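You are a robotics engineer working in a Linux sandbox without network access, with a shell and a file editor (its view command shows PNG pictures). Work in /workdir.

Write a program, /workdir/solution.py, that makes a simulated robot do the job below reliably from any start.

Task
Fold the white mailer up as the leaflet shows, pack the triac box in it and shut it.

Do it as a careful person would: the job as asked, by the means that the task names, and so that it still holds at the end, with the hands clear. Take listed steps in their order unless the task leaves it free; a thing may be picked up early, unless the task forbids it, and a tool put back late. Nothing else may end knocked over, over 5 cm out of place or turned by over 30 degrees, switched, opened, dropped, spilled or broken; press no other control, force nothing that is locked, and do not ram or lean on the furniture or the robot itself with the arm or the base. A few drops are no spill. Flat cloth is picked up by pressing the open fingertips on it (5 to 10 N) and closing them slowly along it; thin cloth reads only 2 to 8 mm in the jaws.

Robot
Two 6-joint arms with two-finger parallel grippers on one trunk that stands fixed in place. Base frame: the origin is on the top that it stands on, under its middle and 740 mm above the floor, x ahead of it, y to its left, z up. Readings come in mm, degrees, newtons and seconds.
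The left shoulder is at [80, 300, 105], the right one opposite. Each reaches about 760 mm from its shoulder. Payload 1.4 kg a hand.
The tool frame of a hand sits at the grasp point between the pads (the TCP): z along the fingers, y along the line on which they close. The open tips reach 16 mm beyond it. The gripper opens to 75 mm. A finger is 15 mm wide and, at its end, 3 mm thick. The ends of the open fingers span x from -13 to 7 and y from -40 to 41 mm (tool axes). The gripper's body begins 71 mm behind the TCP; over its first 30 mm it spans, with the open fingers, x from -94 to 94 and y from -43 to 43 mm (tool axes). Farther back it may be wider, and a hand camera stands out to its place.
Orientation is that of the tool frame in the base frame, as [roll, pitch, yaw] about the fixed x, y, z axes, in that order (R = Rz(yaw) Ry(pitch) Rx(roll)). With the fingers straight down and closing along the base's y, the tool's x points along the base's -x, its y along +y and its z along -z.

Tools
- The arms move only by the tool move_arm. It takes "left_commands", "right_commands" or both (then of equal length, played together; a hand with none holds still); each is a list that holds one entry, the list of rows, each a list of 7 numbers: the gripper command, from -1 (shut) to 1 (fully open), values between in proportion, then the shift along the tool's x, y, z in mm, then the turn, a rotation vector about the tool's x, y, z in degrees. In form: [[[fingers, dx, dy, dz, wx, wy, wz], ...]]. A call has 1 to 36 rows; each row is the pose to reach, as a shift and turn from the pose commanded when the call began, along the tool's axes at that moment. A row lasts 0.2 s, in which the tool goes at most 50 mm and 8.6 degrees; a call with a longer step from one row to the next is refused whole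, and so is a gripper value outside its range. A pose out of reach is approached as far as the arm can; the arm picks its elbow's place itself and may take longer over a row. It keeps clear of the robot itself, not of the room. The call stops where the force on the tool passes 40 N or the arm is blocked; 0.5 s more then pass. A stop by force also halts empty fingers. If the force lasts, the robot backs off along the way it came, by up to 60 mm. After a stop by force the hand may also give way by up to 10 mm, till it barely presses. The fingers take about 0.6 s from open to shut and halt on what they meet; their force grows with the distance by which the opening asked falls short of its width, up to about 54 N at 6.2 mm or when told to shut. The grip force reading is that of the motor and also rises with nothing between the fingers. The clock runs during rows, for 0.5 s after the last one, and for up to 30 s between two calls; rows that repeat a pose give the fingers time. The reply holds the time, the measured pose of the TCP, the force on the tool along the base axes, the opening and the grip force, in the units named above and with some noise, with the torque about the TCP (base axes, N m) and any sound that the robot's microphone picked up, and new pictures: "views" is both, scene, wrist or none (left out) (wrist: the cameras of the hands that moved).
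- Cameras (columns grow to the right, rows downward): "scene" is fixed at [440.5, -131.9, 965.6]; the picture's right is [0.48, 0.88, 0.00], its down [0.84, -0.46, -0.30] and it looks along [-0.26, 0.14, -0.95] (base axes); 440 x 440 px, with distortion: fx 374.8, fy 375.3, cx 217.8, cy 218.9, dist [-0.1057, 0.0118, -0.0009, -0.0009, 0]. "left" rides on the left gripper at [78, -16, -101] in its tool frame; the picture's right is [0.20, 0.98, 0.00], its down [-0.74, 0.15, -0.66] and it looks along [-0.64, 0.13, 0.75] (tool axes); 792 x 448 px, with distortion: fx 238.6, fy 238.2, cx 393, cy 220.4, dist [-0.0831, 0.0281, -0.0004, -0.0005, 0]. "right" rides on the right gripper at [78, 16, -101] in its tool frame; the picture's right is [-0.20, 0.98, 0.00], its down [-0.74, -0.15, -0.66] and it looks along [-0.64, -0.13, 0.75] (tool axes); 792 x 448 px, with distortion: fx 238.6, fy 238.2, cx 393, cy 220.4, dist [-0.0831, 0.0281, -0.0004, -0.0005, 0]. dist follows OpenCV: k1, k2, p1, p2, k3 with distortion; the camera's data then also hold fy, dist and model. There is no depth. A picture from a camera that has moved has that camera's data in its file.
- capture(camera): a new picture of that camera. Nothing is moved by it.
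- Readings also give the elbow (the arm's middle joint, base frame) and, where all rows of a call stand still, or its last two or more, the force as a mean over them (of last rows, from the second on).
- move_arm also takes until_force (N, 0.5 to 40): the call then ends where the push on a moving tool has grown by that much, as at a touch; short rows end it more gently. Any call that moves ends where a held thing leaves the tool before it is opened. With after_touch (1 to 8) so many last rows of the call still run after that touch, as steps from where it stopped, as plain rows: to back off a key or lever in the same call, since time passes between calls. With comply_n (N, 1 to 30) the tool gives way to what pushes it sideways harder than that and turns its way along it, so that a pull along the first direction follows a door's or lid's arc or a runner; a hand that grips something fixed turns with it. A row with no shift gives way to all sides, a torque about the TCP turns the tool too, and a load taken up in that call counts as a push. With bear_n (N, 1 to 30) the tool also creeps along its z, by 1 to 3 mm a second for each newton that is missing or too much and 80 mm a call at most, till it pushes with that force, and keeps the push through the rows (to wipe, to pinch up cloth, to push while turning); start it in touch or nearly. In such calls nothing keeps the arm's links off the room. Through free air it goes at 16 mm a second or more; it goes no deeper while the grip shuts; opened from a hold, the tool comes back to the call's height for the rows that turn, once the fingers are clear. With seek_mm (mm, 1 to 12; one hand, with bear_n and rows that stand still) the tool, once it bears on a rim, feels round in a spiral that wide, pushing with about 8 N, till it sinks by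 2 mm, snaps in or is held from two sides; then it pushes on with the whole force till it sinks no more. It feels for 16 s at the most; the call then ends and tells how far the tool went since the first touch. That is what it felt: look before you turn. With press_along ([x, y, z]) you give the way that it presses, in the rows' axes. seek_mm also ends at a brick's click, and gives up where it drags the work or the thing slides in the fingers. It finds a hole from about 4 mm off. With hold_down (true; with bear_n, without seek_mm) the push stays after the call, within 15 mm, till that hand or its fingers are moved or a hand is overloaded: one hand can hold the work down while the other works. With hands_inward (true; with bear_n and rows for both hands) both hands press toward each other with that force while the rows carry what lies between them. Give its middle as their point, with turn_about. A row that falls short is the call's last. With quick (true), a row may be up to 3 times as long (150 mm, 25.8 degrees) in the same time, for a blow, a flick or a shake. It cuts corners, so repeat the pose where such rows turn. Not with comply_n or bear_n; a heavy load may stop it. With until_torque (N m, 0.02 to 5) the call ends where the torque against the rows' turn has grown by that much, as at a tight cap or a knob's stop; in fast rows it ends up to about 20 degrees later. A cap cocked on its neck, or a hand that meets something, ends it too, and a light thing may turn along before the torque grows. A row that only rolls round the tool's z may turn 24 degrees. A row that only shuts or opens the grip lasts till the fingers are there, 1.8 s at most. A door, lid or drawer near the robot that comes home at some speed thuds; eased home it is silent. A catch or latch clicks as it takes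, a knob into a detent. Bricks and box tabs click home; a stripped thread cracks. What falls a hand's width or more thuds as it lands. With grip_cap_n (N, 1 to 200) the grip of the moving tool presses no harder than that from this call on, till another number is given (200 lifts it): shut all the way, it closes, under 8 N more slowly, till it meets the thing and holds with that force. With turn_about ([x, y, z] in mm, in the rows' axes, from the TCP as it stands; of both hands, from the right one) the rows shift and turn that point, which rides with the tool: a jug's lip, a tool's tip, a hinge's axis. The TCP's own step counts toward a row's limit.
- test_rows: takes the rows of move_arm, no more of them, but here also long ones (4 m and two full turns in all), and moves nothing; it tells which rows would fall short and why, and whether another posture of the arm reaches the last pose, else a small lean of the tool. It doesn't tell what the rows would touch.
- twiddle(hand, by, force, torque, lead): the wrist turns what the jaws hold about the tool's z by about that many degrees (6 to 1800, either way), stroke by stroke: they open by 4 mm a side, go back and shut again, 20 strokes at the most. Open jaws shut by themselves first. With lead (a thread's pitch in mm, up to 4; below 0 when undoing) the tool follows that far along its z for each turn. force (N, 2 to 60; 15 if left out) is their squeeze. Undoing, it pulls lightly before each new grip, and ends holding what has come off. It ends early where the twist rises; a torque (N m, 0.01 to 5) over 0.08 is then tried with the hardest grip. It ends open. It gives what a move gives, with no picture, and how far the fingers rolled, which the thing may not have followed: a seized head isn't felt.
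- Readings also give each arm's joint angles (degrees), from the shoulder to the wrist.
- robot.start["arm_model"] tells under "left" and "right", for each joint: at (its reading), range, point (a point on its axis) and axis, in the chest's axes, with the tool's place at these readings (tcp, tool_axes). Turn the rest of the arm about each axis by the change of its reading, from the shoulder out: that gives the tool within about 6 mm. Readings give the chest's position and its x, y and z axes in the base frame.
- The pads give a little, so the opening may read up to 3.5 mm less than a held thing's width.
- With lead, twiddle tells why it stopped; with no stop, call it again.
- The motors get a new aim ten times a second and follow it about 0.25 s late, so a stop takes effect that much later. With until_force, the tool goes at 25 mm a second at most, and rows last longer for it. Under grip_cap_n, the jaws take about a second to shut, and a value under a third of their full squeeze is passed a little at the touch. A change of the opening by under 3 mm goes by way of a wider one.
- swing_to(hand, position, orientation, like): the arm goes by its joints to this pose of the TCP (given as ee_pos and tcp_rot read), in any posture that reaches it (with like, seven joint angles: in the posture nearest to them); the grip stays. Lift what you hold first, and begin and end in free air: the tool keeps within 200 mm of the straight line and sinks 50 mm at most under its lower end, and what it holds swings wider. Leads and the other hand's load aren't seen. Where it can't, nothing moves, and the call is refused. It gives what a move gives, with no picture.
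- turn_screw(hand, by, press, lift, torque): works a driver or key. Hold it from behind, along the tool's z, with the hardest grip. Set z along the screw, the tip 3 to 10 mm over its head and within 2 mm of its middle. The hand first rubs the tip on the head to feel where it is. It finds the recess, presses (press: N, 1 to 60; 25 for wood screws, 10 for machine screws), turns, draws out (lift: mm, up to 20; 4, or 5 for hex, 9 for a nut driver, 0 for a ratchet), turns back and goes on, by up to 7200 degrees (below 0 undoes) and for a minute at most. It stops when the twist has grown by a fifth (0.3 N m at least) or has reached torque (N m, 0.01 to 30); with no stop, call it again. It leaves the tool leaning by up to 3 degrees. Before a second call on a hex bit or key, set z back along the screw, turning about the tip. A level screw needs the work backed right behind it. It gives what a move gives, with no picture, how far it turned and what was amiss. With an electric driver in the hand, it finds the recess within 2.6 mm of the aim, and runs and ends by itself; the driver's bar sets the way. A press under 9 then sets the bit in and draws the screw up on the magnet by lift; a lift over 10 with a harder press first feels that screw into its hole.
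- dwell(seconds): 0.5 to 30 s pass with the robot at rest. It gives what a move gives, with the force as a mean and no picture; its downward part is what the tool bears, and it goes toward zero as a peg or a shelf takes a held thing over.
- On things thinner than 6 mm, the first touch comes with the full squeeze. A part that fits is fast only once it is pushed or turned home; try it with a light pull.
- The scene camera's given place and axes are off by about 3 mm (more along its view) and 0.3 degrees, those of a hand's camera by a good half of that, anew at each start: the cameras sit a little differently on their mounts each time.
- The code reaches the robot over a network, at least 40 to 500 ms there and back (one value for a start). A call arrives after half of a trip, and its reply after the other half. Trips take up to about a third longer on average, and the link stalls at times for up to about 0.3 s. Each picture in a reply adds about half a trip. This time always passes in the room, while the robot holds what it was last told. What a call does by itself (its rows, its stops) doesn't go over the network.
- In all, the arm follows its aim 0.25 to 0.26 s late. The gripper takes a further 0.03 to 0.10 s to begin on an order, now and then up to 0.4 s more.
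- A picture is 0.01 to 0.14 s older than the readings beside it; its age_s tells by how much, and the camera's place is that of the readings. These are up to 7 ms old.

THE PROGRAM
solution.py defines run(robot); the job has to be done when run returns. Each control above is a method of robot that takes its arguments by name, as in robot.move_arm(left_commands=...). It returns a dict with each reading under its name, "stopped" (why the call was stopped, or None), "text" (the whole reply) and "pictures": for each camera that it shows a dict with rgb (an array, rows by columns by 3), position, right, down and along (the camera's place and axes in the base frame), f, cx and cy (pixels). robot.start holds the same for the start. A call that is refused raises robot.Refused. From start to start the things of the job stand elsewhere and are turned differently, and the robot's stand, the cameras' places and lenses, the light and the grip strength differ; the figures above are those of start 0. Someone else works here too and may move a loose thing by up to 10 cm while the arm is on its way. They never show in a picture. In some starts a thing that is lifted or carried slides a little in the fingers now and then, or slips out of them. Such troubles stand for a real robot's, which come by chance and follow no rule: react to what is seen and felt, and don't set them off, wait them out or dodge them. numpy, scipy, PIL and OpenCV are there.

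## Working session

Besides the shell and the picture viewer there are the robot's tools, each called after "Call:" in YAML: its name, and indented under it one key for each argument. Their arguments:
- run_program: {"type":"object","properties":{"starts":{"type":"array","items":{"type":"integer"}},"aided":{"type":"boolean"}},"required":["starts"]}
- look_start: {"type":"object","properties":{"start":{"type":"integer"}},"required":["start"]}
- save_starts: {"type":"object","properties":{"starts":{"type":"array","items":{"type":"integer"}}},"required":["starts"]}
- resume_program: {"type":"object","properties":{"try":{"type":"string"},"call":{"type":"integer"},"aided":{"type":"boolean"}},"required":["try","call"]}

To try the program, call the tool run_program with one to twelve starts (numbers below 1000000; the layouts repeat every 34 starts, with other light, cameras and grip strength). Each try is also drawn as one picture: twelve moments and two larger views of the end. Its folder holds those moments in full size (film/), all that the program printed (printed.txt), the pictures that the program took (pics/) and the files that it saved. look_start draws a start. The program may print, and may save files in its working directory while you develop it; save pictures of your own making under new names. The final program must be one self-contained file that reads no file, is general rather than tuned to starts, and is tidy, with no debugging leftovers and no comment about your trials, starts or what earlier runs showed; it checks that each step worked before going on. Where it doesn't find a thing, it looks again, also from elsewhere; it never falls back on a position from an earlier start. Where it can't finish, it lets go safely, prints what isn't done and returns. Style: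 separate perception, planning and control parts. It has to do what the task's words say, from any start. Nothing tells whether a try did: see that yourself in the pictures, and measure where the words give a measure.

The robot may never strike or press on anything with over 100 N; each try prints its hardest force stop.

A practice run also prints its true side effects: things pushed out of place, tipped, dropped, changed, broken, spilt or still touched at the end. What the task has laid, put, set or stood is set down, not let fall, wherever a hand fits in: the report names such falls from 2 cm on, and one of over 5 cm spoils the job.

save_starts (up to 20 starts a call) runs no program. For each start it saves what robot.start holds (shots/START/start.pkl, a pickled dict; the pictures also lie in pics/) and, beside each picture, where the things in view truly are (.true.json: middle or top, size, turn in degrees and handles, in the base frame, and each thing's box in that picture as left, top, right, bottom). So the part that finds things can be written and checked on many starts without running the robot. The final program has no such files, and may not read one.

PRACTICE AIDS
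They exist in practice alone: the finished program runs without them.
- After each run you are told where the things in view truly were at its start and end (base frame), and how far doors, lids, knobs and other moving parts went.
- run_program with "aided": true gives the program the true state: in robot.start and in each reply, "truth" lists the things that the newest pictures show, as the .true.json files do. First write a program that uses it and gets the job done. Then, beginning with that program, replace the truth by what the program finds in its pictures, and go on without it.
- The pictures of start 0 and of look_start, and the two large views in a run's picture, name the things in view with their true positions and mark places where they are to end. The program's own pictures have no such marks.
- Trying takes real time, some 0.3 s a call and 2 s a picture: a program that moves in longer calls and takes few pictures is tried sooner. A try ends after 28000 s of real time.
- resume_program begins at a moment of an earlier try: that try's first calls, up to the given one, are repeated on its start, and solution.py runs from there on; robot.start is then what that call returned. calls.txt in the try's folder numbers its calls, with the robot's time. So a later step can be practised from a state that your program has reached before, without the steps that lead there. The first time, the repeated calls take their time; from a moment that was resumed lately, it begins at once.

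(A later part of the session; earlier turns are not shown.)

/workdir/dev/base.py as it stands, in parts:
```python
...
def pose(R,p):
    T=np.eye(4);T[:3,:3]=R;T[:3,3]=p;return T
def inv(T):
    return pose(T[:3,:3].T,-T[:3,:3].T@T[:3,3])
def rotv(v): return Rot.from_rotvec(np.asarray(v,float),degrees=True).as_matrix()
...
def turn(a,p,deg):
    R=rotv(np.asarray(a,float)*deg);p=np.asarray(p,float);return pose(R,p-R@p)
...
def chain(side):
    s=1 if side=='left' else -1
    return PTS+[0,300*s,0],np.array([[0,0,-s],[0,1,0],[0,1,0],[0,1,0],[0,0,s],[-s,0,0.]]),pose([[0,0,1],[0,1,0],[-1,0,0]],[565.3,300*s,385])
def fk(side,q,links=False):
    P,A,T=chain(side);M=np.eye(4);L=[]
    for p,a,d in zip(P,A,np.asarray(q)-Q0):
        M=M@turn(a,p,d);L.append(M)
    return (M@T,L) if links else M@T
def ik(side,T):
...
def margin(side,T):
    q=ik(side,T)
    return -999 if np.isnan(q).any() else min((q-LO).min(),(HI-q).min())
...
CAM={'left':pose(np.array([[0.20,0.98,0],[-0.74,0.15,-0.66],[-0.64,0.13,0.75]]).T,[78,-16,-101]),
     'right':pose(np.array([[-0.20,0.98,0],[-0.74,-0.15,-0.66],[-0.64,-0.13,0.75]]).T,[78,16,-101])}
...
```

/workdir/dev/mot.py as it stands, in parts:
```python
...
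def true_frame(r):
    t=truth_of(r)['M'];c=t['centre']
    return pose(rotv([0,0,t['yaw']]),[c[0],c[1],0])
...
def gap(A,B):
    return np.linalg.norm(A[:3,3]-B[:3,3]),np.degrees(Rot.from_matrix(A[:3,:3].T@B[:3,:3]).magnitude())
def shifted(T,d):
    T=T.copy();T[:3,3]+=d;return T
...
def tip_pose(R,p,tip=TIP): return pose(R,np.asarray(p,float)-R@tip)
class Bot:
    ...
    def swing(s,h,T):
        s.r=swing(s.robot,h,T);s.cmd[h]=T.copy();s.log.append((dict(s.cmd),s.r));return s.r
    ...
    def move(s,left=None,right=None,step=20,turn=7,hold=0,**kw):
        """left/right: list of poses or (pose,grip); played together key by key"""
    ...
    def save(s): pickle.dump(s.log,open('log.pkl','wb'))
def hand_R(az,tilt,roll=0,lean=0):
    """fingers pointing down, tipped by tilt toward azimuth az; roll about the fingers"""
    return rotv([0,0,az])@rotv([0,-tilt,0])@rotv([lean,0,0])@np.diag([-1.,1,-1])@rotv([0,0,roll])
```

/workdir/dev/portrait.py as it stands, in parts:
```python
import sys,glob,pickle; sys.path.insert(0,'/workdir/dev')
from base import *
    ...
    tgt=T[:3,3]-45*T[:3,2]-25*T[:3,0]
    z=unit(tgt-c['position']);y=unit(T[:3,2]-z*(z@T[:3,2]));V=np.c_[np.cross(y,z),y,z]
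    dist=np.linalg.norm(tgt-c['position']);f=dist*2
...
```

```bash
cd /workdir; cut -c1-90 runs/007_start0/printed.txt | head -26; python3 -c "
import cv2,glob,numpy as np
f=sorted(glob.glob('runs/007_start0/pics/*t.png'))[2:]
print(f)
ims=[cv2.imread(x)[::-1,::-1] for x in f]
cv2.imwrite('v/a.png',np.vstack([np.hstack(ims[i:i+2]) for i in (0,2)]))
"
```

```text
[ 47.5 -19.7 138.2  47.8  83.8 -23.8]
swing      t3.3 r tip[-48.3   0.2  30.4] cmd-[-1.7 -0.2 -0.4] F[ 1.6 -1.   0.8] w0 M [207,

hold       t4.7 r tip[-48.4   0.2  30.3] cmd-[-1.6 -0.2 -0.3] F[ 1.  -1.1 -0.6] w0 M [207,
z20        t6.0 r tip[-50.3   0.9  20.8] cmd-[ 0.3 -0.9 -0.8] F[1.  0.7 0.7] w0 M [207, -1
z12        t7.3 r tip[-50.5   1.1  12.4] cmd-[ 0.5 -1.1 -0.4] F[-0.3 -0.2 -0.5] w0 M [207,
z9         t8.6 r tip[-49.3   0.5  10. ] cmd-[-0.7 -0.5 -1. ] F[0.1 0.4 1.1] w0 M [207, -1
z6         t9.8 r tip[-49.9   1.    7.3] cmd-[-0.1 -1.  -1.3] F[0.2 0.2 0.5] w0 M [207, -1
z3         t11.0 r tip[-49.2   1.1   4.3] cmd-[-0.8 -1.1 -1.3] F[0.9 0.4 0.8] w0 M [207, -
z0         t12.3 r tip[-48.6   0.9   1.9] cmd-[-1.4 -0.9 -1.9] F[0.3 0.2 0.9] w0 M [207, -
z-3        t13.5 r tip[-48.5   1.    1.7] cmd-[-1.5 -1.  -4.7] F[ 0.1 -0.4  4.3] w0 M [207
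z-6        t14.8 r tip[-48.4   1.    1.5] cmd-[-1.6 -1.  -7.5] F[-0.2  1.4 10.1] w0 M [207
z-9        t16.0 r tip[-48.5   0.6   1.1] cmd-[ -1.5  -0.6 -10.1] F[-1.9  1.  13.4] w0 M [
z-12       t17.3 r tip[-48.5   0.7   1. ] cmd-[ -1.5  -0.7 -13. ] F[-2.8  0.3 17.5] w0 M [
later      t22.2 r tip[-48.3   0.7   1. ] cmd-[ -1.7  -0.7 -13. ] F[-2.6  1.3 17. ] w0 M [
[ 29.1   1.3 125.3  44.2  50.9 -75.6]
swing      t23.6 l tip[205.3  -1.5  29.3] cmd-[-0.3  1.5  0.7] F[ 0.1 -1.   0.3] w0 r tip[
z15        t25.0 l tip[205.2  19.6  14.3] cmd-[-0.2  0.4  0.7] F[ 0.5 -1.1 -0.8] w0 M [207
z9         t26.3 l tip[205.   18.8  10.7] cmd-[-0.   1.2 -1.7] F[-0.2 -0.5  0.3] w0 M [207
z6         t27.5 l tip[205.   19.3   8.7] cmd-[ 0.   0.7 -2.7] F[ 1.7 -0.5  1.8] w0 M [207
z3         t28.8 l tip[204.7  19.4   8.5] cmd-[ 0.3  0.6 -5.5] F[2.1 0.9 4.9] w0 M [207, -
z0         t30.0 l tip[205.1  19.1   8. ] cmd-[-0.1  0.9 -8. ] F[1.9 1.7 7.4] w0 M [207, -
z-3        t31.3 l tip[205.1  19.1   7.8] cmd-[ -0.1   0.9 -10.8] F[3.2 1.5 9.8] w0 M [207
z-6        t32.5 l tip[204.8  19.2   7.7] cmd-[  0.2   0.8 -13.7] F[ 2.4  1.  11.3] w0 M [
x195       t33.8 l tip[203.   19.3   7.9] cmd-[ -8.    0.7 -11.9] F[ 8.9  1.7 14.2] w0 r t
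x190       t34.8 l tip[202.1  18.8   8. ] cmd-[-12.1   1.2 -12. ] F[ 9.7  2.8 16.2] w0 r t
['runs/007_start0/pics/003_right.png', 'runs/007_start0/pics/029_left.png', 'runs/007_start0/pics/038_left.png', 'runs/007_start0/pics/049_left.png', 'runs/007_start0/pics/050_right.png']
```

View /workdir/v/a.png

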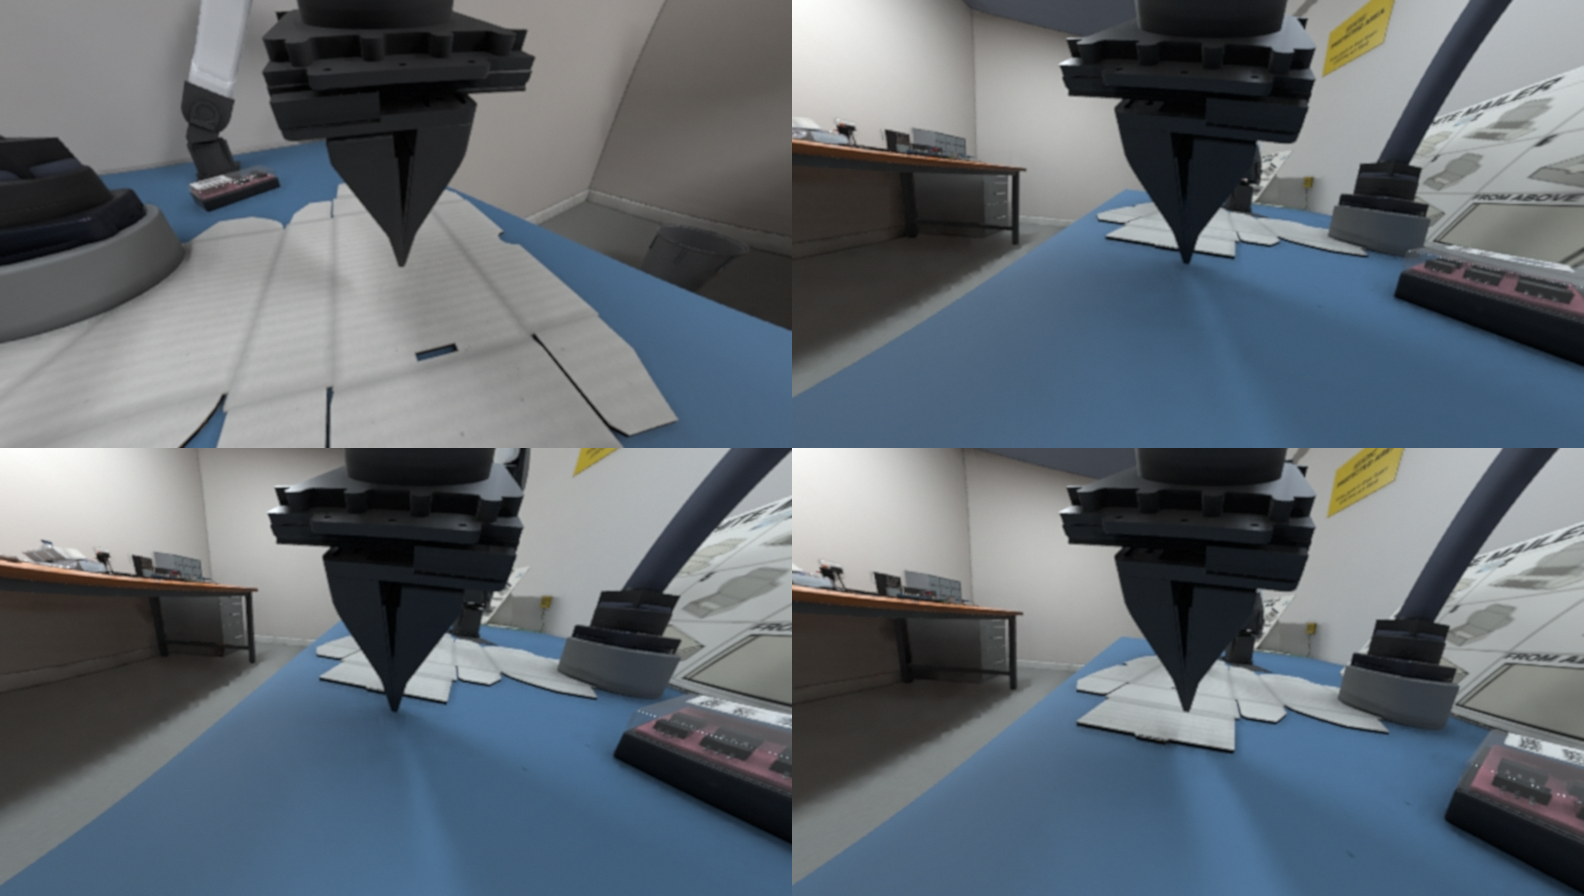

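```bash
cd /workdir; cat >> dev/base.py <<'E'
def jac(side,q,pt=None):
    P,A,_=chain(side);T,L=fk(side,q,True);J=np.zeros((6,6));pt=T[:3,3] if pt is None else pt
    for i in range(6):
        a=L[i][:3,:3]@A[i];p=L[i][:3,:3]@P[i]+L[i][:3,3]
        J[:3,i]=np.cross(a,pt-p);J[3:,i]=a
    return J
def joints(r,h): return np.delete(np.array(r[h+'_joint angles'],float),2)
E
python3 - <<'E'
import sys; sys.path.insert(0,'dev')
from mot import *
np.set_printoptions(precision=2)
log=pickle.load(open('runs/007_start0/log.pkl','rb'))
for i,(c,r) in enumerate(log):
    h='right' if i<15 else 'left'
    if i%2: continue
    q=joints(r,h);dq=ik(h,c[h])-q;J=jac(h,q)
    tau=J.T@np.r_[np.array(r[h+'_force'])/1000,r[h+'_torque']]
    print(i,h[0],dq,-tau)
E
```

```text
0 r [-0.02 -0.04  0.09 -0.05  0.09  0.08] [ 0.07 -0.03  0.03  0.06 -0.08  0.01]
2 r [ 0.   -0.17  0.18  0.09  0.34 -0.06] [ 0.11 -0.02  0.26  0.32 -0.05  0.04]
4 r [ 0.    0.35 -0.15 -0.1   0.24  0.04] [ 0.05 -0.05 -0.13  0.   -0.03  0.01]
6 r [ 0.    0.33  0.02 -0.25  0.24  0.04] [-0.04  0.09  0.15  0.02  0.04 -0.01]
8 r [-0.1   0.26  0.27 -0.24  0.24  0.04] [-0.05  0.13  0.26  0.03  0.06 -0.03]
10 r [-0.2   0.85  1.2  -1.75  0.24 -0.06] [-0.27  1.64  2.23 -0.05  0.22 -0.03]
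12 r [-0.1   1.5   2.2  -3.4   0.24 -0.06] [ 0.14  2.78  3.45 -0.36 -0.11  0.01]
14 r [-0.1   1.6   2.2  -3.4   0.24 -0.06] [ 0.13  2.78  3.56 -0.29 -0.1  -0.01]
16 l [ 0.02 -0.03  0.38 -0.36  0.05  0.14] [0.05 0.13 0.26 0.14 0.01 0.01]
18 l [ 0.02  0.49  0.92 -1.43  0.05 -0.06] [ 0.36  1.05  0.72 -0.21  0.08 -0.03]
20 l [ 0.12  1.16  1.63 -2.8   0.05 -0.06] [ 0.6   2.18  1.65 -0.27  0.21 -0.09]
22 l [ 0.12  1.56  1.93 -3.5   0.25 -0.26] [ 0.43  2.51  2.15 -0.17  0.44 -0.1 ]
24 l [ 1.73  1.93  1.8  -4.63 -1.41 -0.51] [ 1.99  3.56  2.31 -0.7  -0.31 -0.11]
26 l [ 2.18  2.56  1.89 -6.   -3.41 -0.46] [ 2.38  3.96  2.5  -0.85 -0.61 -0.13]
28 l [ 2.58  3.2   1.99 -7.29 -5.37 -0.5 ] [ 3.2   4.47  2.51 -1.21 -1.12 -0.14]
30 l [ 2.71  3.5   2.05 -8.   -6.39 -0.55] [ 3.15  4.59  2.36 -1.41 -1.12 -0.2 ]
32 l [ 2.51  2.47  1.19 -6.11 -6.79 -0.65] [ 2.8   2.57  1.26 -0.94 -1.28 -0.12]
34 l [ 0.41  0.91  0.17 -2.33 -2.69 -0.35] [ 0.67  0.51 -0.15 -0.51 -0.3  -0.1 ]
36 l [ 0.41  0.02 -0.1  -0.58 -0.89 -0.25] [ 0.11  0.06 -0.02 -0.07 -0.11 -0.02]
38 l [ 0.21 -0.49 -0.22  0.16 -0.39  0.05] [-0.01 -0.01 -0.07 -0.05  0.04 -0.03]
40 l [ 0.21 -0.49 -0.22  0.16 -0.39  0.05] [-0.01 -0.01 -0.07 -0.05  0.04 -0.03]
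```

```bash
cd /workdir; cat > dev/rect.py <<'E'
import sys,json; sys.path.insert(0,'/workdir/dev')
from mot import *
def loadpic(path):
    c=json.load(open(path+'.json'));c['rgb']=cv2.imread(path+'.png')[:,:,::-1].copy();return c
def campose(c): return pose(Rot.from_matrix(np.c_[c['right'],c['down'],c['along']]).as_matrix(),c['position'])
def proj(c,T,P):
    """T camera pose in frame of P"""
    Q=(np.asarray(P,float)-T[:3,3])@T[:3,:3];z=np.maximum(Q[...,2],1e-3);x=Q[...,0]/z;y=Q[...,1]/z
    k1,k2,p1,p2,k3=c['dist'];r2=x*x+y*y;d=1+k1*r2+k2*r2*r2+k3*r2**3
    return np.stack([c['f']*(x*d+2*p1*x*y+p2*(r2+2*x*x))+c['cx'],c['fy']*(y*d+p1*(r2+2*y*y)+2*p2*x*y)+c['cy']],-1)
def rectify(c,T,x0,x1,y0,y1,s,z=3):
    X,Y=np.meshgrid(np.arange(x0,x1,1/s),np.arange(y1,y0,-1/s))
    uv=proj(c,T,np.stack([X,Y,X*0+z],-1)).astype('float32')
    return cv2.remap(c['rgb'],uv[...,0],uv[...,1],cv2.INTER_CUBIC)
def grid(im,x0,x1,y0,y1,s,st=10):
    im=im.copy()
    for x in range(int(np.ceil(x0/st)*st),x1,st):
        for y in range(int(np.ceil(y0/st)*st),y1,st):
            cv2.circle(im,(int((x-x0)*s),int((y1-y)*s)),2 if x%50==0 and y%50==0 else 1,(255,0,0),-1)
            if x%50==0 and y%50==0: cv2.putText(im,f'{x},{y}',(int((x-x0)*s)+3,int((y1-y)*s)-3),0,0.4,(255,0,0),1)
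    return im
E
python3 - <<'E'
import sys; sys.path.insert(0,'dev')
from rect import *
ims=[]
for p,M in (('runs/003_start31/pics/007_left',pose(rotv([0,0,-64.4]),[150,70,0])),('shots/31/pics/000_scene',pose(rotv([0,0,-64.4]),[150,70,0])),('runs/005_start0/pics/004_left',pose(rotv([0,0,71.6]),[207,-106,0]))):
    c=loadpic(p);T=inv(M)@campose(c)
    ims.append(grid(rectify(c,T,-200,200,-110,250,2.2),-200,200,-110,250,2.2))
cv2.imwrite('v/a.png',np.hstack(ims[1:])[:,:,::-1])
E
```

```text
(no output)
```

View /workdir/v/a.png

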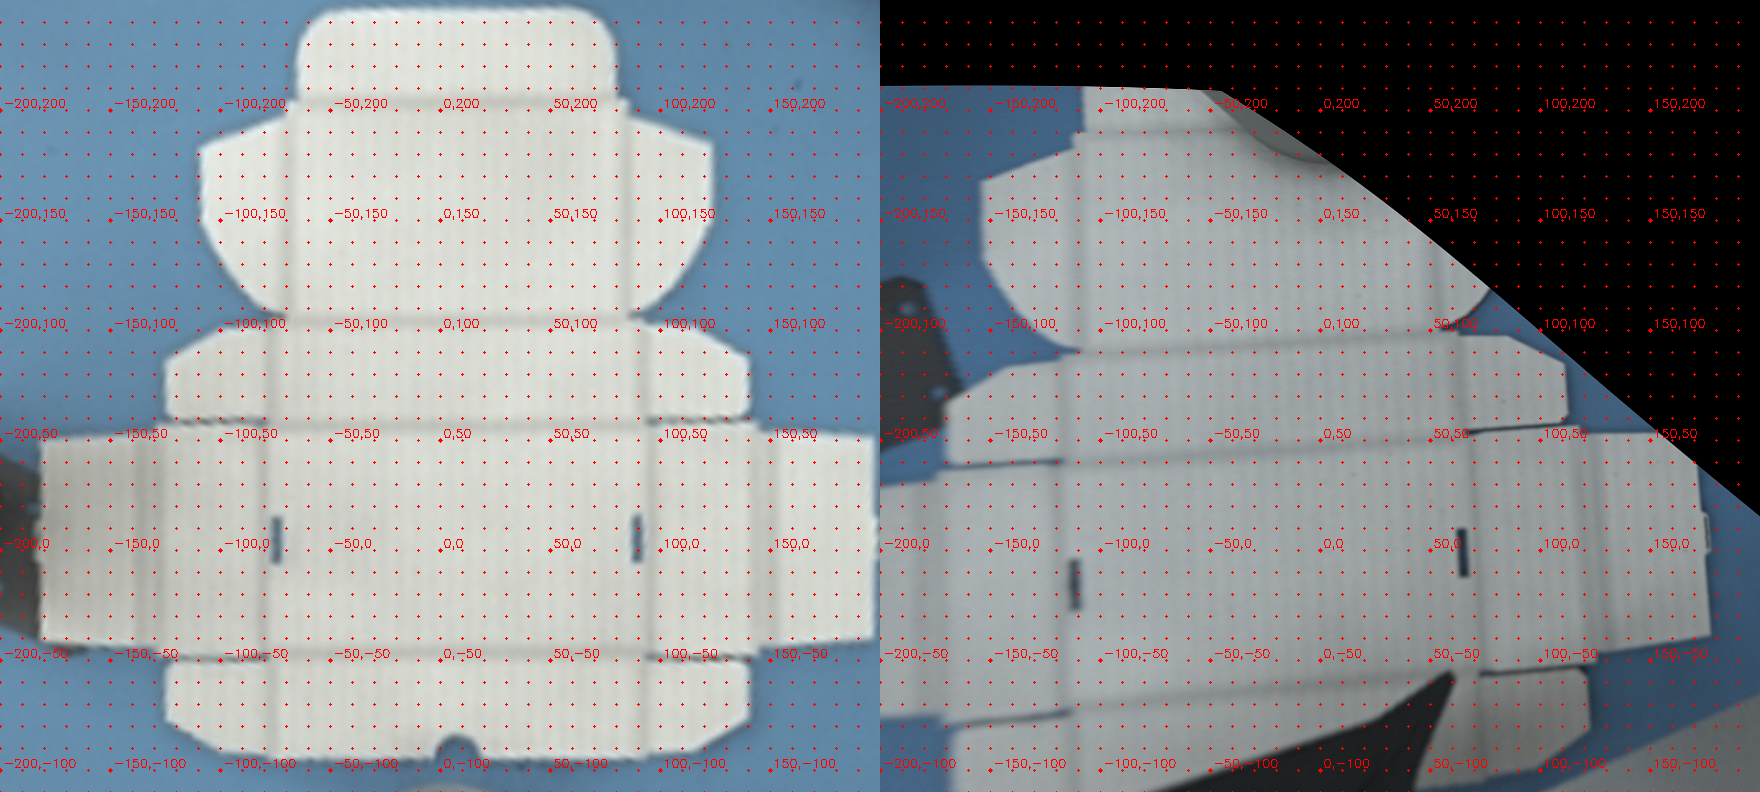

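```bash
cd /workdir; cat > solution.py <<'E'
import sys; sys.path.insert(0,'/workdir/dev')
from mot import *
def run(robot):
    b=Bot(robot);M=true_frame(robot.start);b.F=M
    b.move(left=(None,-1),right=(None,-1),hold=2)
    rng=np.random.default_rng(1)
    for h,s in (('left',1),('right',-1)):
        home=b.cmd[h].copy();n=0
        while n<22:
            p=np.array([rng.uniform(-120,120)+s*30,rng.uniform(-90,90),rng.uniform(15,110)])
            R=hand_R(rng.uniform(-180,180),rng.uniform(0,40),0)
            R=R@rotv([0,0,rng.uniform(-180,180)])
            T=M@tip_pose(R,p)
            if margin(h,T)<6: continue
            C=inv(M)@T@CAM[h]
            if C[2,2]>-0.55 or C[2,3]<85: continue
            hit=C[:3,3]-C[:3,2]*C[2,3]/C[2,2]
            if np.linalg.norm(hit[:2]-[0,20])>130: continue
            if np.linalg.norm((M@C)[:2,3])<130: continue
            try:
                b.swing(h,shifted(T,[0,0,40]) if margin(h,shifted(T,[0,0,40]))>2 else T)
            except robot.Refused: continue
            b.move(**{h:T},hold=1,views='wrist');n+=1
            b.move(**{h:shifted(T,[0,0,30])})
        b.swing(h,home)
    b.save()
E
```

```text
(no output)
```

Call:
run_program:
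  starts: [33,0]
  aided: true

```text
start 33: the program ran to its end; ended at 196 s after 135 calls; force stops 0; side effects: none; picture: runs/008_start33/film.png
truly, at the start (base frame, mm): white mailer middle [252.0, -7.0, 2.0], turned 89.0 degrees; triac box middle [228.0, 252.0, 14.0], turned -118.0 degrees; white mailer inside top [248.0, -7.0, 3.0], turned 89.0 degrees; white mailer right inner wall middle [256.0, 159.0, 2.0], turned to 0.0 degrees (shut 90.0, open 0.0); white mailer left inner wall middle [248.0, -174.0, 2.0], turned to 0.0 degrees (shut 90.0, open 0.0); white mailer left front ear middle [324.0, -116.0, 2.0], turned to -0.0 degrees (shut 90.0, open 0.0); white mailer right front ear middle [329.0, 98.0, 2.0], turned to -0.0 degrees (shut 90.0, open 0.0); white mailer left wall top middle [249.0, -147.0, 2.0], turned to -0.0 degrees (shut 90.0, open 0.0); white mailer right wall top middle [256.0, 132.0, 2.0], turned to 0.0 degrees (shut 90.0, open 0.0); white mailer left outer wall middle [249.0, -120.0, 2.0], turned to -0.0 degrees (shut 90.0, open 0.0); white mailer right outer wall middle [255.0, 105.0, 2.0], turned to -0.0 degrees (shut 90.0, open 0.0); white mailer left back ear middle [175.0, -112.0, 2.0], turned to 0.0 degrees (shut 90.0, open 0.0); white mailer right back ear middle [181.0, 102.0, 2.0], turned to 0.0 degrees (shut 90.0, open 0.0); white mailer front wall middle [327.0, -9.0, 2.0], turned to 0.0 degrees (shut 90.0, open 0.0); white mailer right lid wing middle [104.0, 91.0, 2.0], turned to 0.0 degrees (shut 90.0, open 0.0); white mailer left lid wing middle [99.0, -98.0, 2.0], turned to 0.0 degrees (shut 90.0, open 0.0)
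truly, at the end (base frame, mm): white mailer middle [252.0, -7.0, 2.0], turned 89.0 degrees; triac box middle [228.0, 252.0, 14.0], turned -118.0 degrees; white mailer inside top [248.0, -7.0, 3.0], turned 89.0 degrees; white mailer right inner wall middle [256.0, 159.0, 2.0], turned to 0.0 degrees (shut 90.0, open 0.0); white mailer left inner wall middle [248.0, -174.0, 2.0], turned to 0.0 degrees (shut 90.0, open 0.0); white mailer left front ear middle [324.0, -116.0, 2.0], turned to -0.0 degrees (shut 90.0, open 0.0); white mailer right front ear middle [329.0, 98.0, 2.0], turned to -0.0 degrees (shut 90.0, open 0.0); white mailer left wall top middle [249.0, -147.0, 2.0], turned to -0.0 degrees (shut 90.0, open 0.0); white mailer right wall top middle [256.0, 132.0, 2.0], turned to 0.0 degrees (shut 90.0, open 0.0); white mailer left outer wall middle [249.0, -120.0, 2.0], turned to -0.0 degrees (shut 90.0, open 0.0); white mailer right outer wall middle [255.0, 105.0, 2.0], turned to -0.0 degrees (shut 90.0, open 0.0); white mailer right back ear middle [181.0, 102.0, 2.0], turned to 0.0 degrees (shut 90.0, open 0.0); white mailer left back ear middle [175.0, -112.0, 2.0], turned to 0.0 degrees (shut 90.0, open 0.0); white mailer front wall middle [327.0, -9.0, 2.0], turned to 0.0 degrees (shut 90.0, open 0.0); white mailer right lid wing middle [104.0, 91.0, 2.0], turned to 0.0 degrees (shut 90.0, open 0.0); white mailer left lid wing middle [99.0, -98.0, 2.0], turned to 0.0 degrees (shut 90.0, open 0.0)
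truly, parts that move: white mailer right inner wall turns from 90 (shut) to 0 (open) degrees: 0 at the start, 0 to 0 on the way, 0 at the end; white mailer left inner wall turns from 90 (shut) to 0 (open) degrees: 0 at the start, 0 to 0 on the way, 0 at the end; white mailer left front ear turns from 90 (shut) to 0 (open) degrees: -0 at the start, -0 to -0 on the way, -0 at the end; white mailer right front ear turns from 90 (shut) to 0 (open) degrees: -0 at the start, -0 to -0 on the way, -0 at the end; white mailer left wall top turns from 90 (shut) to 0 (open) degrees: -0 at the start, -0 to -0 on the way, -0 at the end; white mailer right wall top turns from 90 (shut) to 0 (open) degrees: 0 at the start, 0 to 0 on the way, 0 at the end; white mailer left outer wall turns from 90 (shut) to 0 (open) degrees: -0 at the start, -0 to -0 on the way, -0 at the end; white mailer right outer wall turns from 90 (shut) to 0 (open) degrees: -0 at the start, -0 to -0 on the way, -0 at the end

start 0: the program ran to its end; ended at 170 s after 140 calls; force stops 0; side effects: none; picture: runs/008_start0/film.png
truly, at the start (base frame, mm): white mailer middle [207.0, -106.0, 2.0], turned 72.0 degrees; triac box middle [95.0, 148.0, 14.0], turned -159.0 degrees; white mailer inside top [203.0, -105.0, 3.0], turned 72.0 degrees; white mailer left front ear middle [243.0, -231.0, 2.0], turned to -0.0 degrees (shut 90.0, open 0.0); white mailer front wall middle [278.0, -130.0, 2.0], turned to 0.0 degrees (shut 90.0, open 0.0); white mailer left outer wall middle [171.0, -213.0, 2.0], turned to -0.0 degrees (shut 90.0, open 0.0); white mailer left wall top middle [162.0, -239.0, 2.0], turned to -0.0 degrees (shut 90.0, open 0.0); white mailer left inner wall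 middle [154.0, -264.0, 2.0], turned to 0.0 degrees (shut 90.0, open 0.0); white mailer right inner wall middle [259.0, 52.0, 2.0], turned to 0.0 degrees (shut 90.0, open 0.0); white mailer right front ear middle [311.0, -28.0, 2.0], turned to -0.0 degrees (shut 90.0, open 0.0); white mailer right wall top middle [251.0, 27.0, 2.0], turned to 0.0 degrees (shut 90.0, open 0.0); white mailer left back ear middle [103.0, -184.0, 2.0], turned to 0.0 degrees (shut 90.0, open 0.0); white mailer right outer wall middle [242.0, 1.0, 2.0], turned to -0.0 degrees (shut 90.0, open 0.0); white mailer back wall middle [135.0, -82.0, 2.0], turned to -0.0 degrees (shut 90.0, open 0.0); white mailer right back ear middle [170.0, 19.0, 2.0], turned to 0.0 degrees (shut 90.0, open 0.0); white mailer left lid wing middle [34.0, -148.0, 2.0], turned to 0.0 degrees (shut 90.0, open 0.0)
truly, at the end (base frame, mm): white mailer middle [207.0, -106.0, 2.0], turned 72.0 degrees; triac box middle [95.0, 148.0, 14.0], turned -159.0 degrees; white mailer inside top [203.0, -105.0, 3.0], turned 72.0 degrees; white mailer left front ear middle [243.0, -231.0, 2.0], turned to -0.0 degrees (shut 90.0, open 0.0); white mailer front wall middle [278.0, -130.0, 2.0], turned to 0.0 degrees (shut 90.0, open 0.0); white mailer left outer wall middle [171.0, -213.0, 2.0], turned to -0.0 degrees (shut 90.0, open 0.0); white mailer left wall top middle [162.0, -239.0, 2.0], turned to -0.0 degrees (shut 90.0, open 0.0); white mailer left inner wall middle [154.0, -264.0, 2.0], turned to 0.0 degrees (shut 90.0, open 0.0); white mailer right inner wall middle [259.0, 52.0, 2.0], turned to 0.0 degrees (shut 90.0, open 0.0); white mailer right front ear middle [311.0, -28.0, 2.0], turned to -0.0 degrees (shut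 90.0, open 0.0); white mailer right wall top middle [251.0, 27.0, 2.0], turned to 0.0 degrees (shut 90.0, open 0.0); white mailer left back ear middle [103.0, -184.0, 2.0], turned to 0.0 degrees (shut 90.0, open 0.0); white mailer right outer wall middle [242.0, 1.0, 2.0], turned to -0.0 degrees (shut 90.0, open 0.0); white mailer back wall middle [135.0, -82.0, 2.0], turned to -0.0 degrees (shut 90.0, open 0.0); white mailer right back ear middle [170.0, 19.0, 2.0], turned to 0.0 degrees (shut 90.0, open 0.0); white mailer left lid wing middle [34.0, -148.0, 2.0], turned to 0.0 degrees (shut 90.0, open 0.0)
truly, parts that move: white mailer left front ear turns from 90 (shut) to 0 (open) degrees: -0 at the start, -0 to -0 on the way, -0 at the end; white mailer front wall turns from 90 (shut) to 0 (open) degrees: 0 at the start, 0 to 0 on the way, 0 at the end; white mailer left outer wall turns from 90 (shut) to 0 (open) degrees: -0 at the start, -0 to -0 on the way, -0 at the end; white mailer left wall top turns from 90 (shut) to 0 (open) degrees: -0 at the start, -0 to -0 on the way, -0 at the end; white mailer left inner wall turns from 90 (shut) to 0 (open) degrees: 0 at the start, 0 to 0 on the way, 0 at the end; white mailer right inner wall turns from 90 (shut) to 0 (open) degrees: 0 at the start, 0 to 0 on the way, 0 at the end; white mailer right front ear turns from 90 (shut) to 0 (open) degrees: -0 at the start, -0 to -0 on the way, -0 at the end; white mailer right wall top turns from 90 (shut) to 0 (open) degrees: 0 at the start, 0 to 0 on the way, 0 at the end
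```

```bash
cd /workdir; cat > dev/model.py <<'E'
from base import *
from scipy.ndimage import map_coordinates
def mirror(P): return [(-x,y) for x,y in P]
def flipy(P): return [(x,-y) for x,y in P]
EAR=[(85,54),(130,54),(132.5,57),(132.5,82),(108,97.5),(85,97.5)]
WING=[(76.7,102),(82,102.5),(90,106),(98,112),(105,120),(111,130),(116.5,143),(116.5,179),(76.7,194)]
OUTER=[(88.1,-52),(136.2,-52),(136.2,52),(88.1,52)]
TOP=[(136.2,-48),(143.2,-48),(143.2,48),(136.2,48)]
INNER=[(143.2,-48),(189.5,-45.5),(189.5,45.5),(143.2,48)]
NOTCH=[(10*np.cos(a),-100+10*np.sin(a)) for a in np.radians([180,135,90,45,0])]
TUCK=[(72.5,199),(72.5,223),(70,232),(64,239),(55,241.5)]
# name: parent, hinge point, axis, outline (starts and ends on the hinge)
PANELS={
 'base':(None,None,None,[(-88.1,-51.5),(88.1,-51.5),(88.1,51.5),(-88.1,51.5)]),
 'F':('base',(0,-51.5),(-1,0),[(-85,-51.5),(-85,-100)]+NOTCH+[(85,-100),(85,-51.5)]),
 'B':('base',(0,51.5),(1,0),[(85,51.5),(85,99.6),(-85,99.6),(-85,51.5)]),
 'L':('B',(0,99.6),(1,0),[(76.7,99.6),(76.7,199),(-76.7,199),(-76.7,99.6)]),
 'T':('L',(0,199),(1,0),TUCK+mirror(TUCK)[::-1]),
}
for s,k in ((1,'r'),(-1,'l')):
    m=(lambda P:P) if s>0 else mirror
    PANELS[k+'fe']=('F',(85*s,0),(0,-s),m(flipy(EAR)))
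    PANELS[k+'be']=('B',(85*s,0),(0,-s),m(EAR))
    PANELS[k+'o']=('base',(88.1*s,0),(0,-s),m(OUTER))
    PANELS[k+'t']=(k+'o',(136.2*s,0),(0,-s),m(TOP))
    PANELS[k+'i']=(k+'t',(143.2*s,0),(0,-s),m(INNER))
    PANELS[k+'w']=('L',(76.7*s,0),(0,-s),m(WING))
NAMES=list(PANELS)
def panel_poses(ang):
    T={'base':np.eye(4)}
    for n,(par,p,a,_) in PANELS.items():
        if par: T[n]=T[par]@turn([*a,0],[*p,1.5],ang.get(n,0))
    return T
def inside(poly,P):
    poly=np.asarray(poly,float);a=poly;b=np.roll(poly,-1,0);x=P[:,0,None];y=P[:,1,None]
    with np.errstate(all='ignore'):
        c=((a[:,1]>y)!=(b[:,1]>y))&(x<(b[:,0]-a[:,0])*(y-a[:,1])/(b[:,1]-a[:,1])+a[:,0])
    return c.sum(1)%2==1
def rim_points(step=4):
    out=[]
    for k,n in enumerate(NAMES):
        poly=np.array(PANELS[n][3],float)
        for a,b in zip(poly,np.roll(poly,-1,0)):
            L=np.linalg.norm(b-a);t=(b-a)/L;m=max(1,int(round(L/step)))
            P=a+np.outer((np.arange(m)+.5)/m,b-a);nn=np.array([t[1],-t[0]])
            if inside(poly,((a+b)/2+0.2*nn)[None])[0]: nn=-nn
            near=np.zeros(m,int)
            for d,code in ((4,1),(0.3,2)):
                for o in NAMES:
                    if o!=n: near[inside(PANELS[o][3],P+d*nn)]=code
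            for p,c in zip(P,near): out.append([k,*p,*t,*nn,c])
    return np.array(out)
RIM=rim_points()
def campose(c): return pose(Rot.from_matrix(np.c_[c['right'],c['down'],c['along']]).as_matrix(),c['position'])
def proj(c,T,P):
    Q=(np.asarray(P,float)-T[:3,3])@T[:3,:3];z=np.maximum(Q[...,2],1e-3);x=np.clip(Q[...,0]/z,-2.3,2.3);y=np.clip(Q[...,1]/z,-2.3,2.3)
    k1,k2,p1,p2,k3=c['dist'];r2=x*x+y*y;d=1+k1*r2+k2*r2*r2+k3*r2**3
    return np.stack([c['f']*(x*d+2*p1*x*y+p2*(r2+2*x*x))+c['cx'],c['fy']*(y*d+p1*(r2+2*y*y)+2*p2*x*y)+c['cy']],-1)
def sample(im,uv):
    uv=np.asarray(uv,np.float32);sh=uv.shape[:-1];f=uv.reshape(-1,2);n=len(f);w=1000
    g=np.zeros(((n+w-1)//w*w,2),np.float32);g[:n]=f;g=g.reshape(-1,w,2)
    o=cv2.remap(im,g,None,cv2.INTER_LINEAR,borderMode=cv2.BORDER_REPLICATE)
    return o.reshape(-1,*im.shape[2:])[:n].reshape(*sh,*im.shape[2:])
def nudge(T,d):
    return T@pose(rotv(d[3:]),d[:3])
def fit_flat(c,T,coarse=True):
    red=c['rgb'][...,0].astype(np.float32);rgb=c['rgb'].astype(np.float32);H,W=red.shape
    S=RIM[RIM[:,7]==0];P=np.c_[S[:,1:3],np.full(len(S),3.)];N=np.c_[S[:,5:7],np.zeros(len(S))];Tn=np.c_[S[:,3:5],np.zeros(len(S))]
    def geo(T):
        uv=proj(c,T,P);t=proj(c,T,P+Tn*.2)-uv;n=np.c_[t[:,1],-t[:,0]];n/=np.linalg.norm(n,axis=1)[:,None]+1e-9
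        n*=np.sign(((proj(c,T,P+N*.2)-uv)*n).sum(1))[:,None]
        ok=(uv[:,0]>4)&(uv[:,0]<W-5)&(uv[:,1]>4)&(uv[:,1]<H-5)
        return uv,n,ok
    if coarse:
        lg=np.log(red+20)
        for sig,rng,st in ((4,7,1.4),(2,1.5,0.5)):
            g=cv2.GaussianBlur(lg,(0,0),sig);G=np.dstack([cv2.Sobel(g,cv2.CV_32F,1,0),cv2.Sobel(g,cv2.CV_32F,0,1)])*sig/8
            best=(-1,T)
            for rx in np.arange(-rng,rng+.01,st):
                for ry in np.arange(-rng,rng+.01,st):
                    for rz in np.arange(-rng,rng+.01,st*2):
                        T2=nudge(T,[0,0,0,rx,ry,rz]);uv,n,ok=geo(T2)
                        sc=(np.clip(-(sample(G,uv)*n).sum(1),-.1,.2)*ok).sum()
                        if sc>best[0]: best=(sc,T2)
            T=best[1]
    for rad in (10,8,6,4,3,2.5,2,2):
        uv,n,ok=geo(T);off=np.arange(-rad-1,rad+1.01,.5)
        pr=sample(red,uv[:,None]+off[:,None]*n[:,None]);g=pr[:,:-4]-pr[:,4:];o=off[2:-2]
        k=np.clip(g.argmax(1),1,len(o)-2);i=np.arange(len(k));a,b,d=g[i,k-1],g[i,k],g[i,k+1]
        e=o[k]+.25*np.clip((a-d)/np.minimum(a-2*b+d,-1e-6),-1,1)
        cin=sample(rgb,uv+(e[:,None]-2.5)*n);cout=sample(rgb,uv+(e[:,None]+3)*n)
        ok&=(b>12)&(cin[:,0]>.8*cin[:,2])&(cout[:,2]>1.25*cout[:,0])
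        for it in range(3):
            tgt=uv+e[:,None]*n;u0=proj(c,T,P);r=((tgt-u0)*n).sum(1)
            J=np.stack([((proj(c,nudge(T,np.eye(6)[j]*.01),P)-u0)*n).sum(1)/.01 for j in range(6)],1)
            w=ok/(1+(r/(rad*.25))**2)
            T=nudge(T,np.linalg.solve(J.T@(J*w[:,None])+np.diag([.002]*3+[.02]*3),J.T@(w*r)))
    return T,ok&(abs(r)<1),r,uv
E
cat > dev/calib1.py <<'E'
import sys; sys.path.insert(0,'/workdir/dev')
from mot import *
from model import *
out={}
for d,yaw in (('008_start33',88.6),('008_start0',71.6)):
    log=pickle.load(open(f'/workdir/runs/{d}/log.pkl','rb'));M=true_frame(log[0][1]);M[:3,:3]=rotv([0,0,yaw]);L=[];ims=[]
    for cmd,r in log:
        for h,c in r['pictures'].items():
            T0=inv(M)@campose(c);T,ok,res,uv=fit_flat(c,T0)
            print(d,h,ok.sum(),res[ok].std().round(2),np.round(gap(T0,T),1))
            L.append((h,r,c,T,ok,res))
            im=c['rgb'][:,:,::-1].copy()
            for p,o in zip(uv,ok): cv2.circle(im,tuple(int(v) for v in np.clip(p,-99,2000)),2,(0,255,0) if o else (0,0,255),-1)
            ims.append(cv2.resize(im,None,fx=.35,fy=.35,interpolation=cv2.INTER_AREA))
    out[d]=(M,L)
    ims+=[ims[0]*0]*4
    cv2.imwrite(f'/workdir/v/{d}.png',np.vstack([np.hstack(ims[i:i+6]) for i in range(0,48,6)]))
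pickle.dump(out,open('/workdir/dev/calib1.pkl','wb'))
E
time python3 dev/calib1.py | awk '{printf "%s %s %s %s%s%s; ", substr($2,1,1),$3,$4,$5,$6,$7} END{print ""}'
```

```text
l 72 0.38 [3.2.8]; l 156 0.43 [2.42.3]; l 169 0.43 [2.92.]; l 130 0.44 [4.12.3]; l 143 0.41 [2.32.5]; l 126 0.46 [6.2.2]; l 133 0.4 [4.2.2]; l 123 0.37 [2.22.4]; l 144 0.42 [3.82.5]; l 122 0.45 [6.82.3]; l 116 0.43 [4.52.2]; l 79 0.42 [3.12.1]; l 144 0.42 [3.52.5]; l 173 0.44 [3.62.1]; l 92 0.4 [4.72.9]; l 78 0.46 [6.45.2]; l 66 0.36 [6.2.5]; l 132 0.38 [1.72.7]; l 151 0.45 [3.32.]; l 157 0.43 [1.22.5]; l 106 0.39 [3.92.]; l 182 0.4 [3.22.3]; r 110 0.46 [13.43.5]; r 69 0.31 [12.33.5]; r 181 0.41 [6.32.7]; r 135 0.42 [9.63.]; r 155 0.43 [12.83.1]; r 69 0.28 [12.62.4]; r 76 0.37 [8.83.]; r 150 0.44 [13.82.9]; r 116 0.44 [11.62.7]; r 130 0.39 [17.83.1]; r 143 0.4 [12.82.9]; r 97 0.38 [11.43.1]; r 137 0.42 [9.62.8]; r 92 0.5 [19.3.3]; r 96 0.41 [8.41.6]; r 137 0.38 [13.43.2]; r 118 0.4 [18.13.1]; r 66 0.43 [8.92.6]; r 128 0.39 [14.13.3]; r 125 0.39 [15.63.3]; r 150 0.46 [15.63.3]; r 142 0.4 [12.12.9]; l 149 0.37 [19.15.5]; l 187 0.4 [20.67.]; l 186 0.31 [14.66.1]; l 166 0.38 [17.95.6]; l 182 0.41 [18.56.7]; l 141 0.48 [19.25.3]; l 145 0.38 [18.35.9]; l 152 0.44 [17.4.9]; l 88 0.3 [12.43.7]; l 162 0.45 [19.75.5]; l 194 0.45 [15.5.1]; l 122 0.38 [21.74.9]; l 93 0.33 [9.94.1]; l 160 0.39 [19.45.1]; l 183 0.37 [18.47.7]; l 182 0.4 [15.63.6]; l 180 0.45 [18.57.1]; l 225 0.4 [17.75.9]; l 159 0.44 [16.34.]; l 159 0.42 [22.26.3]; l 85 0.37 [16.45.9]; l 160 0.43 [18.54.]; r 183 0.4 [21.4.5]; r 166 0.45 [20.74.1]; r 138 0.36 [22.25.4]; r 95 0.32 [23.85.]; r 152 0.4 [9.3.2]; r 120 0.46 [21.95.]; r 183 0.39 [22.64.7]; r 60 0.34 [7.24.5]; r 169 0.38 [17.4.2]; r 101 0.54 [18.95.8]; r 126 0.39 [10.54.7]; r 159 0.4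 [25.4.3]; r 215 0.36 [19.5.1]; r 161 0.38 [17.64.1]; r 128 0.38 [5.64.5]; r 124 0.39 [19.83.9]; r 161 0.39 [16.54.1]; r 131 0.42 [21.64.]; r 204 0.39 [14.14.6]; r 90 0.36 [21.34.]; r 169 0.35 [20.15.3]; r 112 0.39 [20.64.3]; 
real	1m37.754s
user	1m33.361s
sys	0m1.856s
```

View /workdir/v/008_start33.png

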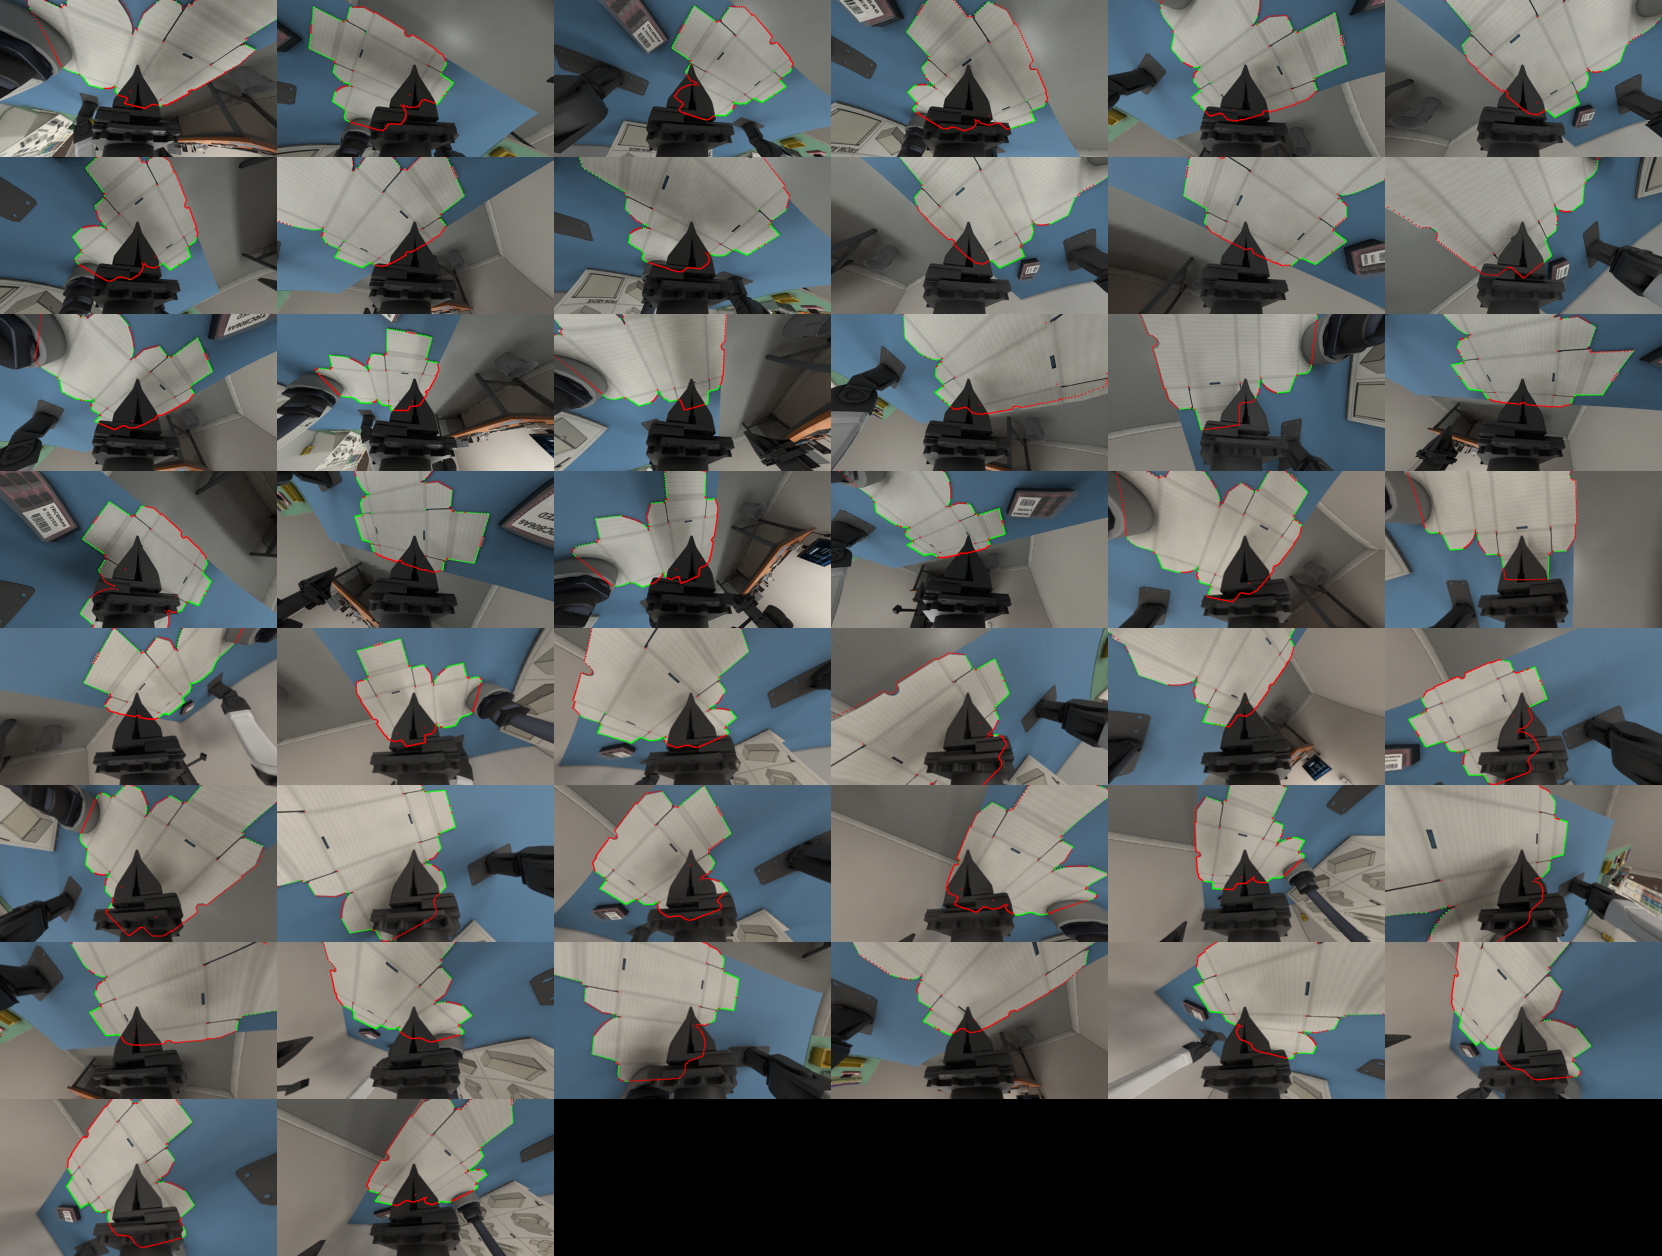

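```bash
cd /workdir; cat > dev/mosaic.py <<'E'
import sys; sys.path.insert(0,'/workdir/dev')
from rect import rectify,grid
from mot import *
from model import *
out=pickle.load(open('/workdir/dev/calib1.pkl','rb'))
x0,x1,y0,y1,s=-200,200,-110,250,4
acc=np.zeros((360*s,400*s,3),np.float32);W=np.zeros((360*s,400*s),np.float32)
X,Y=np.meshgrid(np.arange(x0,x1,1/s),np.arange(y1,y0,-1/s));P=np.stack([X,Y,X*0+3],-1)
for d,(M,L) in out.items():
  for h,r,c,T,ok,res in L:
    if ok.sum()<135: continue
    uv=proj(c,T,P).astype('float32');im=cv2.remap(c['rgb'],uv[...,0],uv[...,1],cv2.INTER_CUBIC).astype('float32')
    m=np.ones(c['rgb'].shape[:2],'float32');m[175:,230:560]=0
    w=cv2.remap(m,uv[...,0],uv[...,1],cv2.INTER_NEAREST)
    D=np.linalg.norm(P-T[:3,3],axis=-1);w=w*(T[2,3]/D**2*100)**4
    acc+=im*w[...,None];W+=w
im=(acc/(W[...,None]+1e-12)).clip(0,255)
im=((im-40)*1.6).clip(0,255).astype('uint8')
big=np.ascontiguousarray(im)
for n in NAMES:
    p=np.array(PANELS[n][3],float);q=np.c_[(p[:,0]-x0)*s,(y1-p[:,1])*s]
    cv2.polylines(big,[(q*16).astype('int32')],True,(255,0,0),1,cv2.LINE_8,4)
cv2.imwrite('/workdir/v/a.png',big[:,600:,::-1])
E
python3 dev/mosaic.py
```

```text
(no output)
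```

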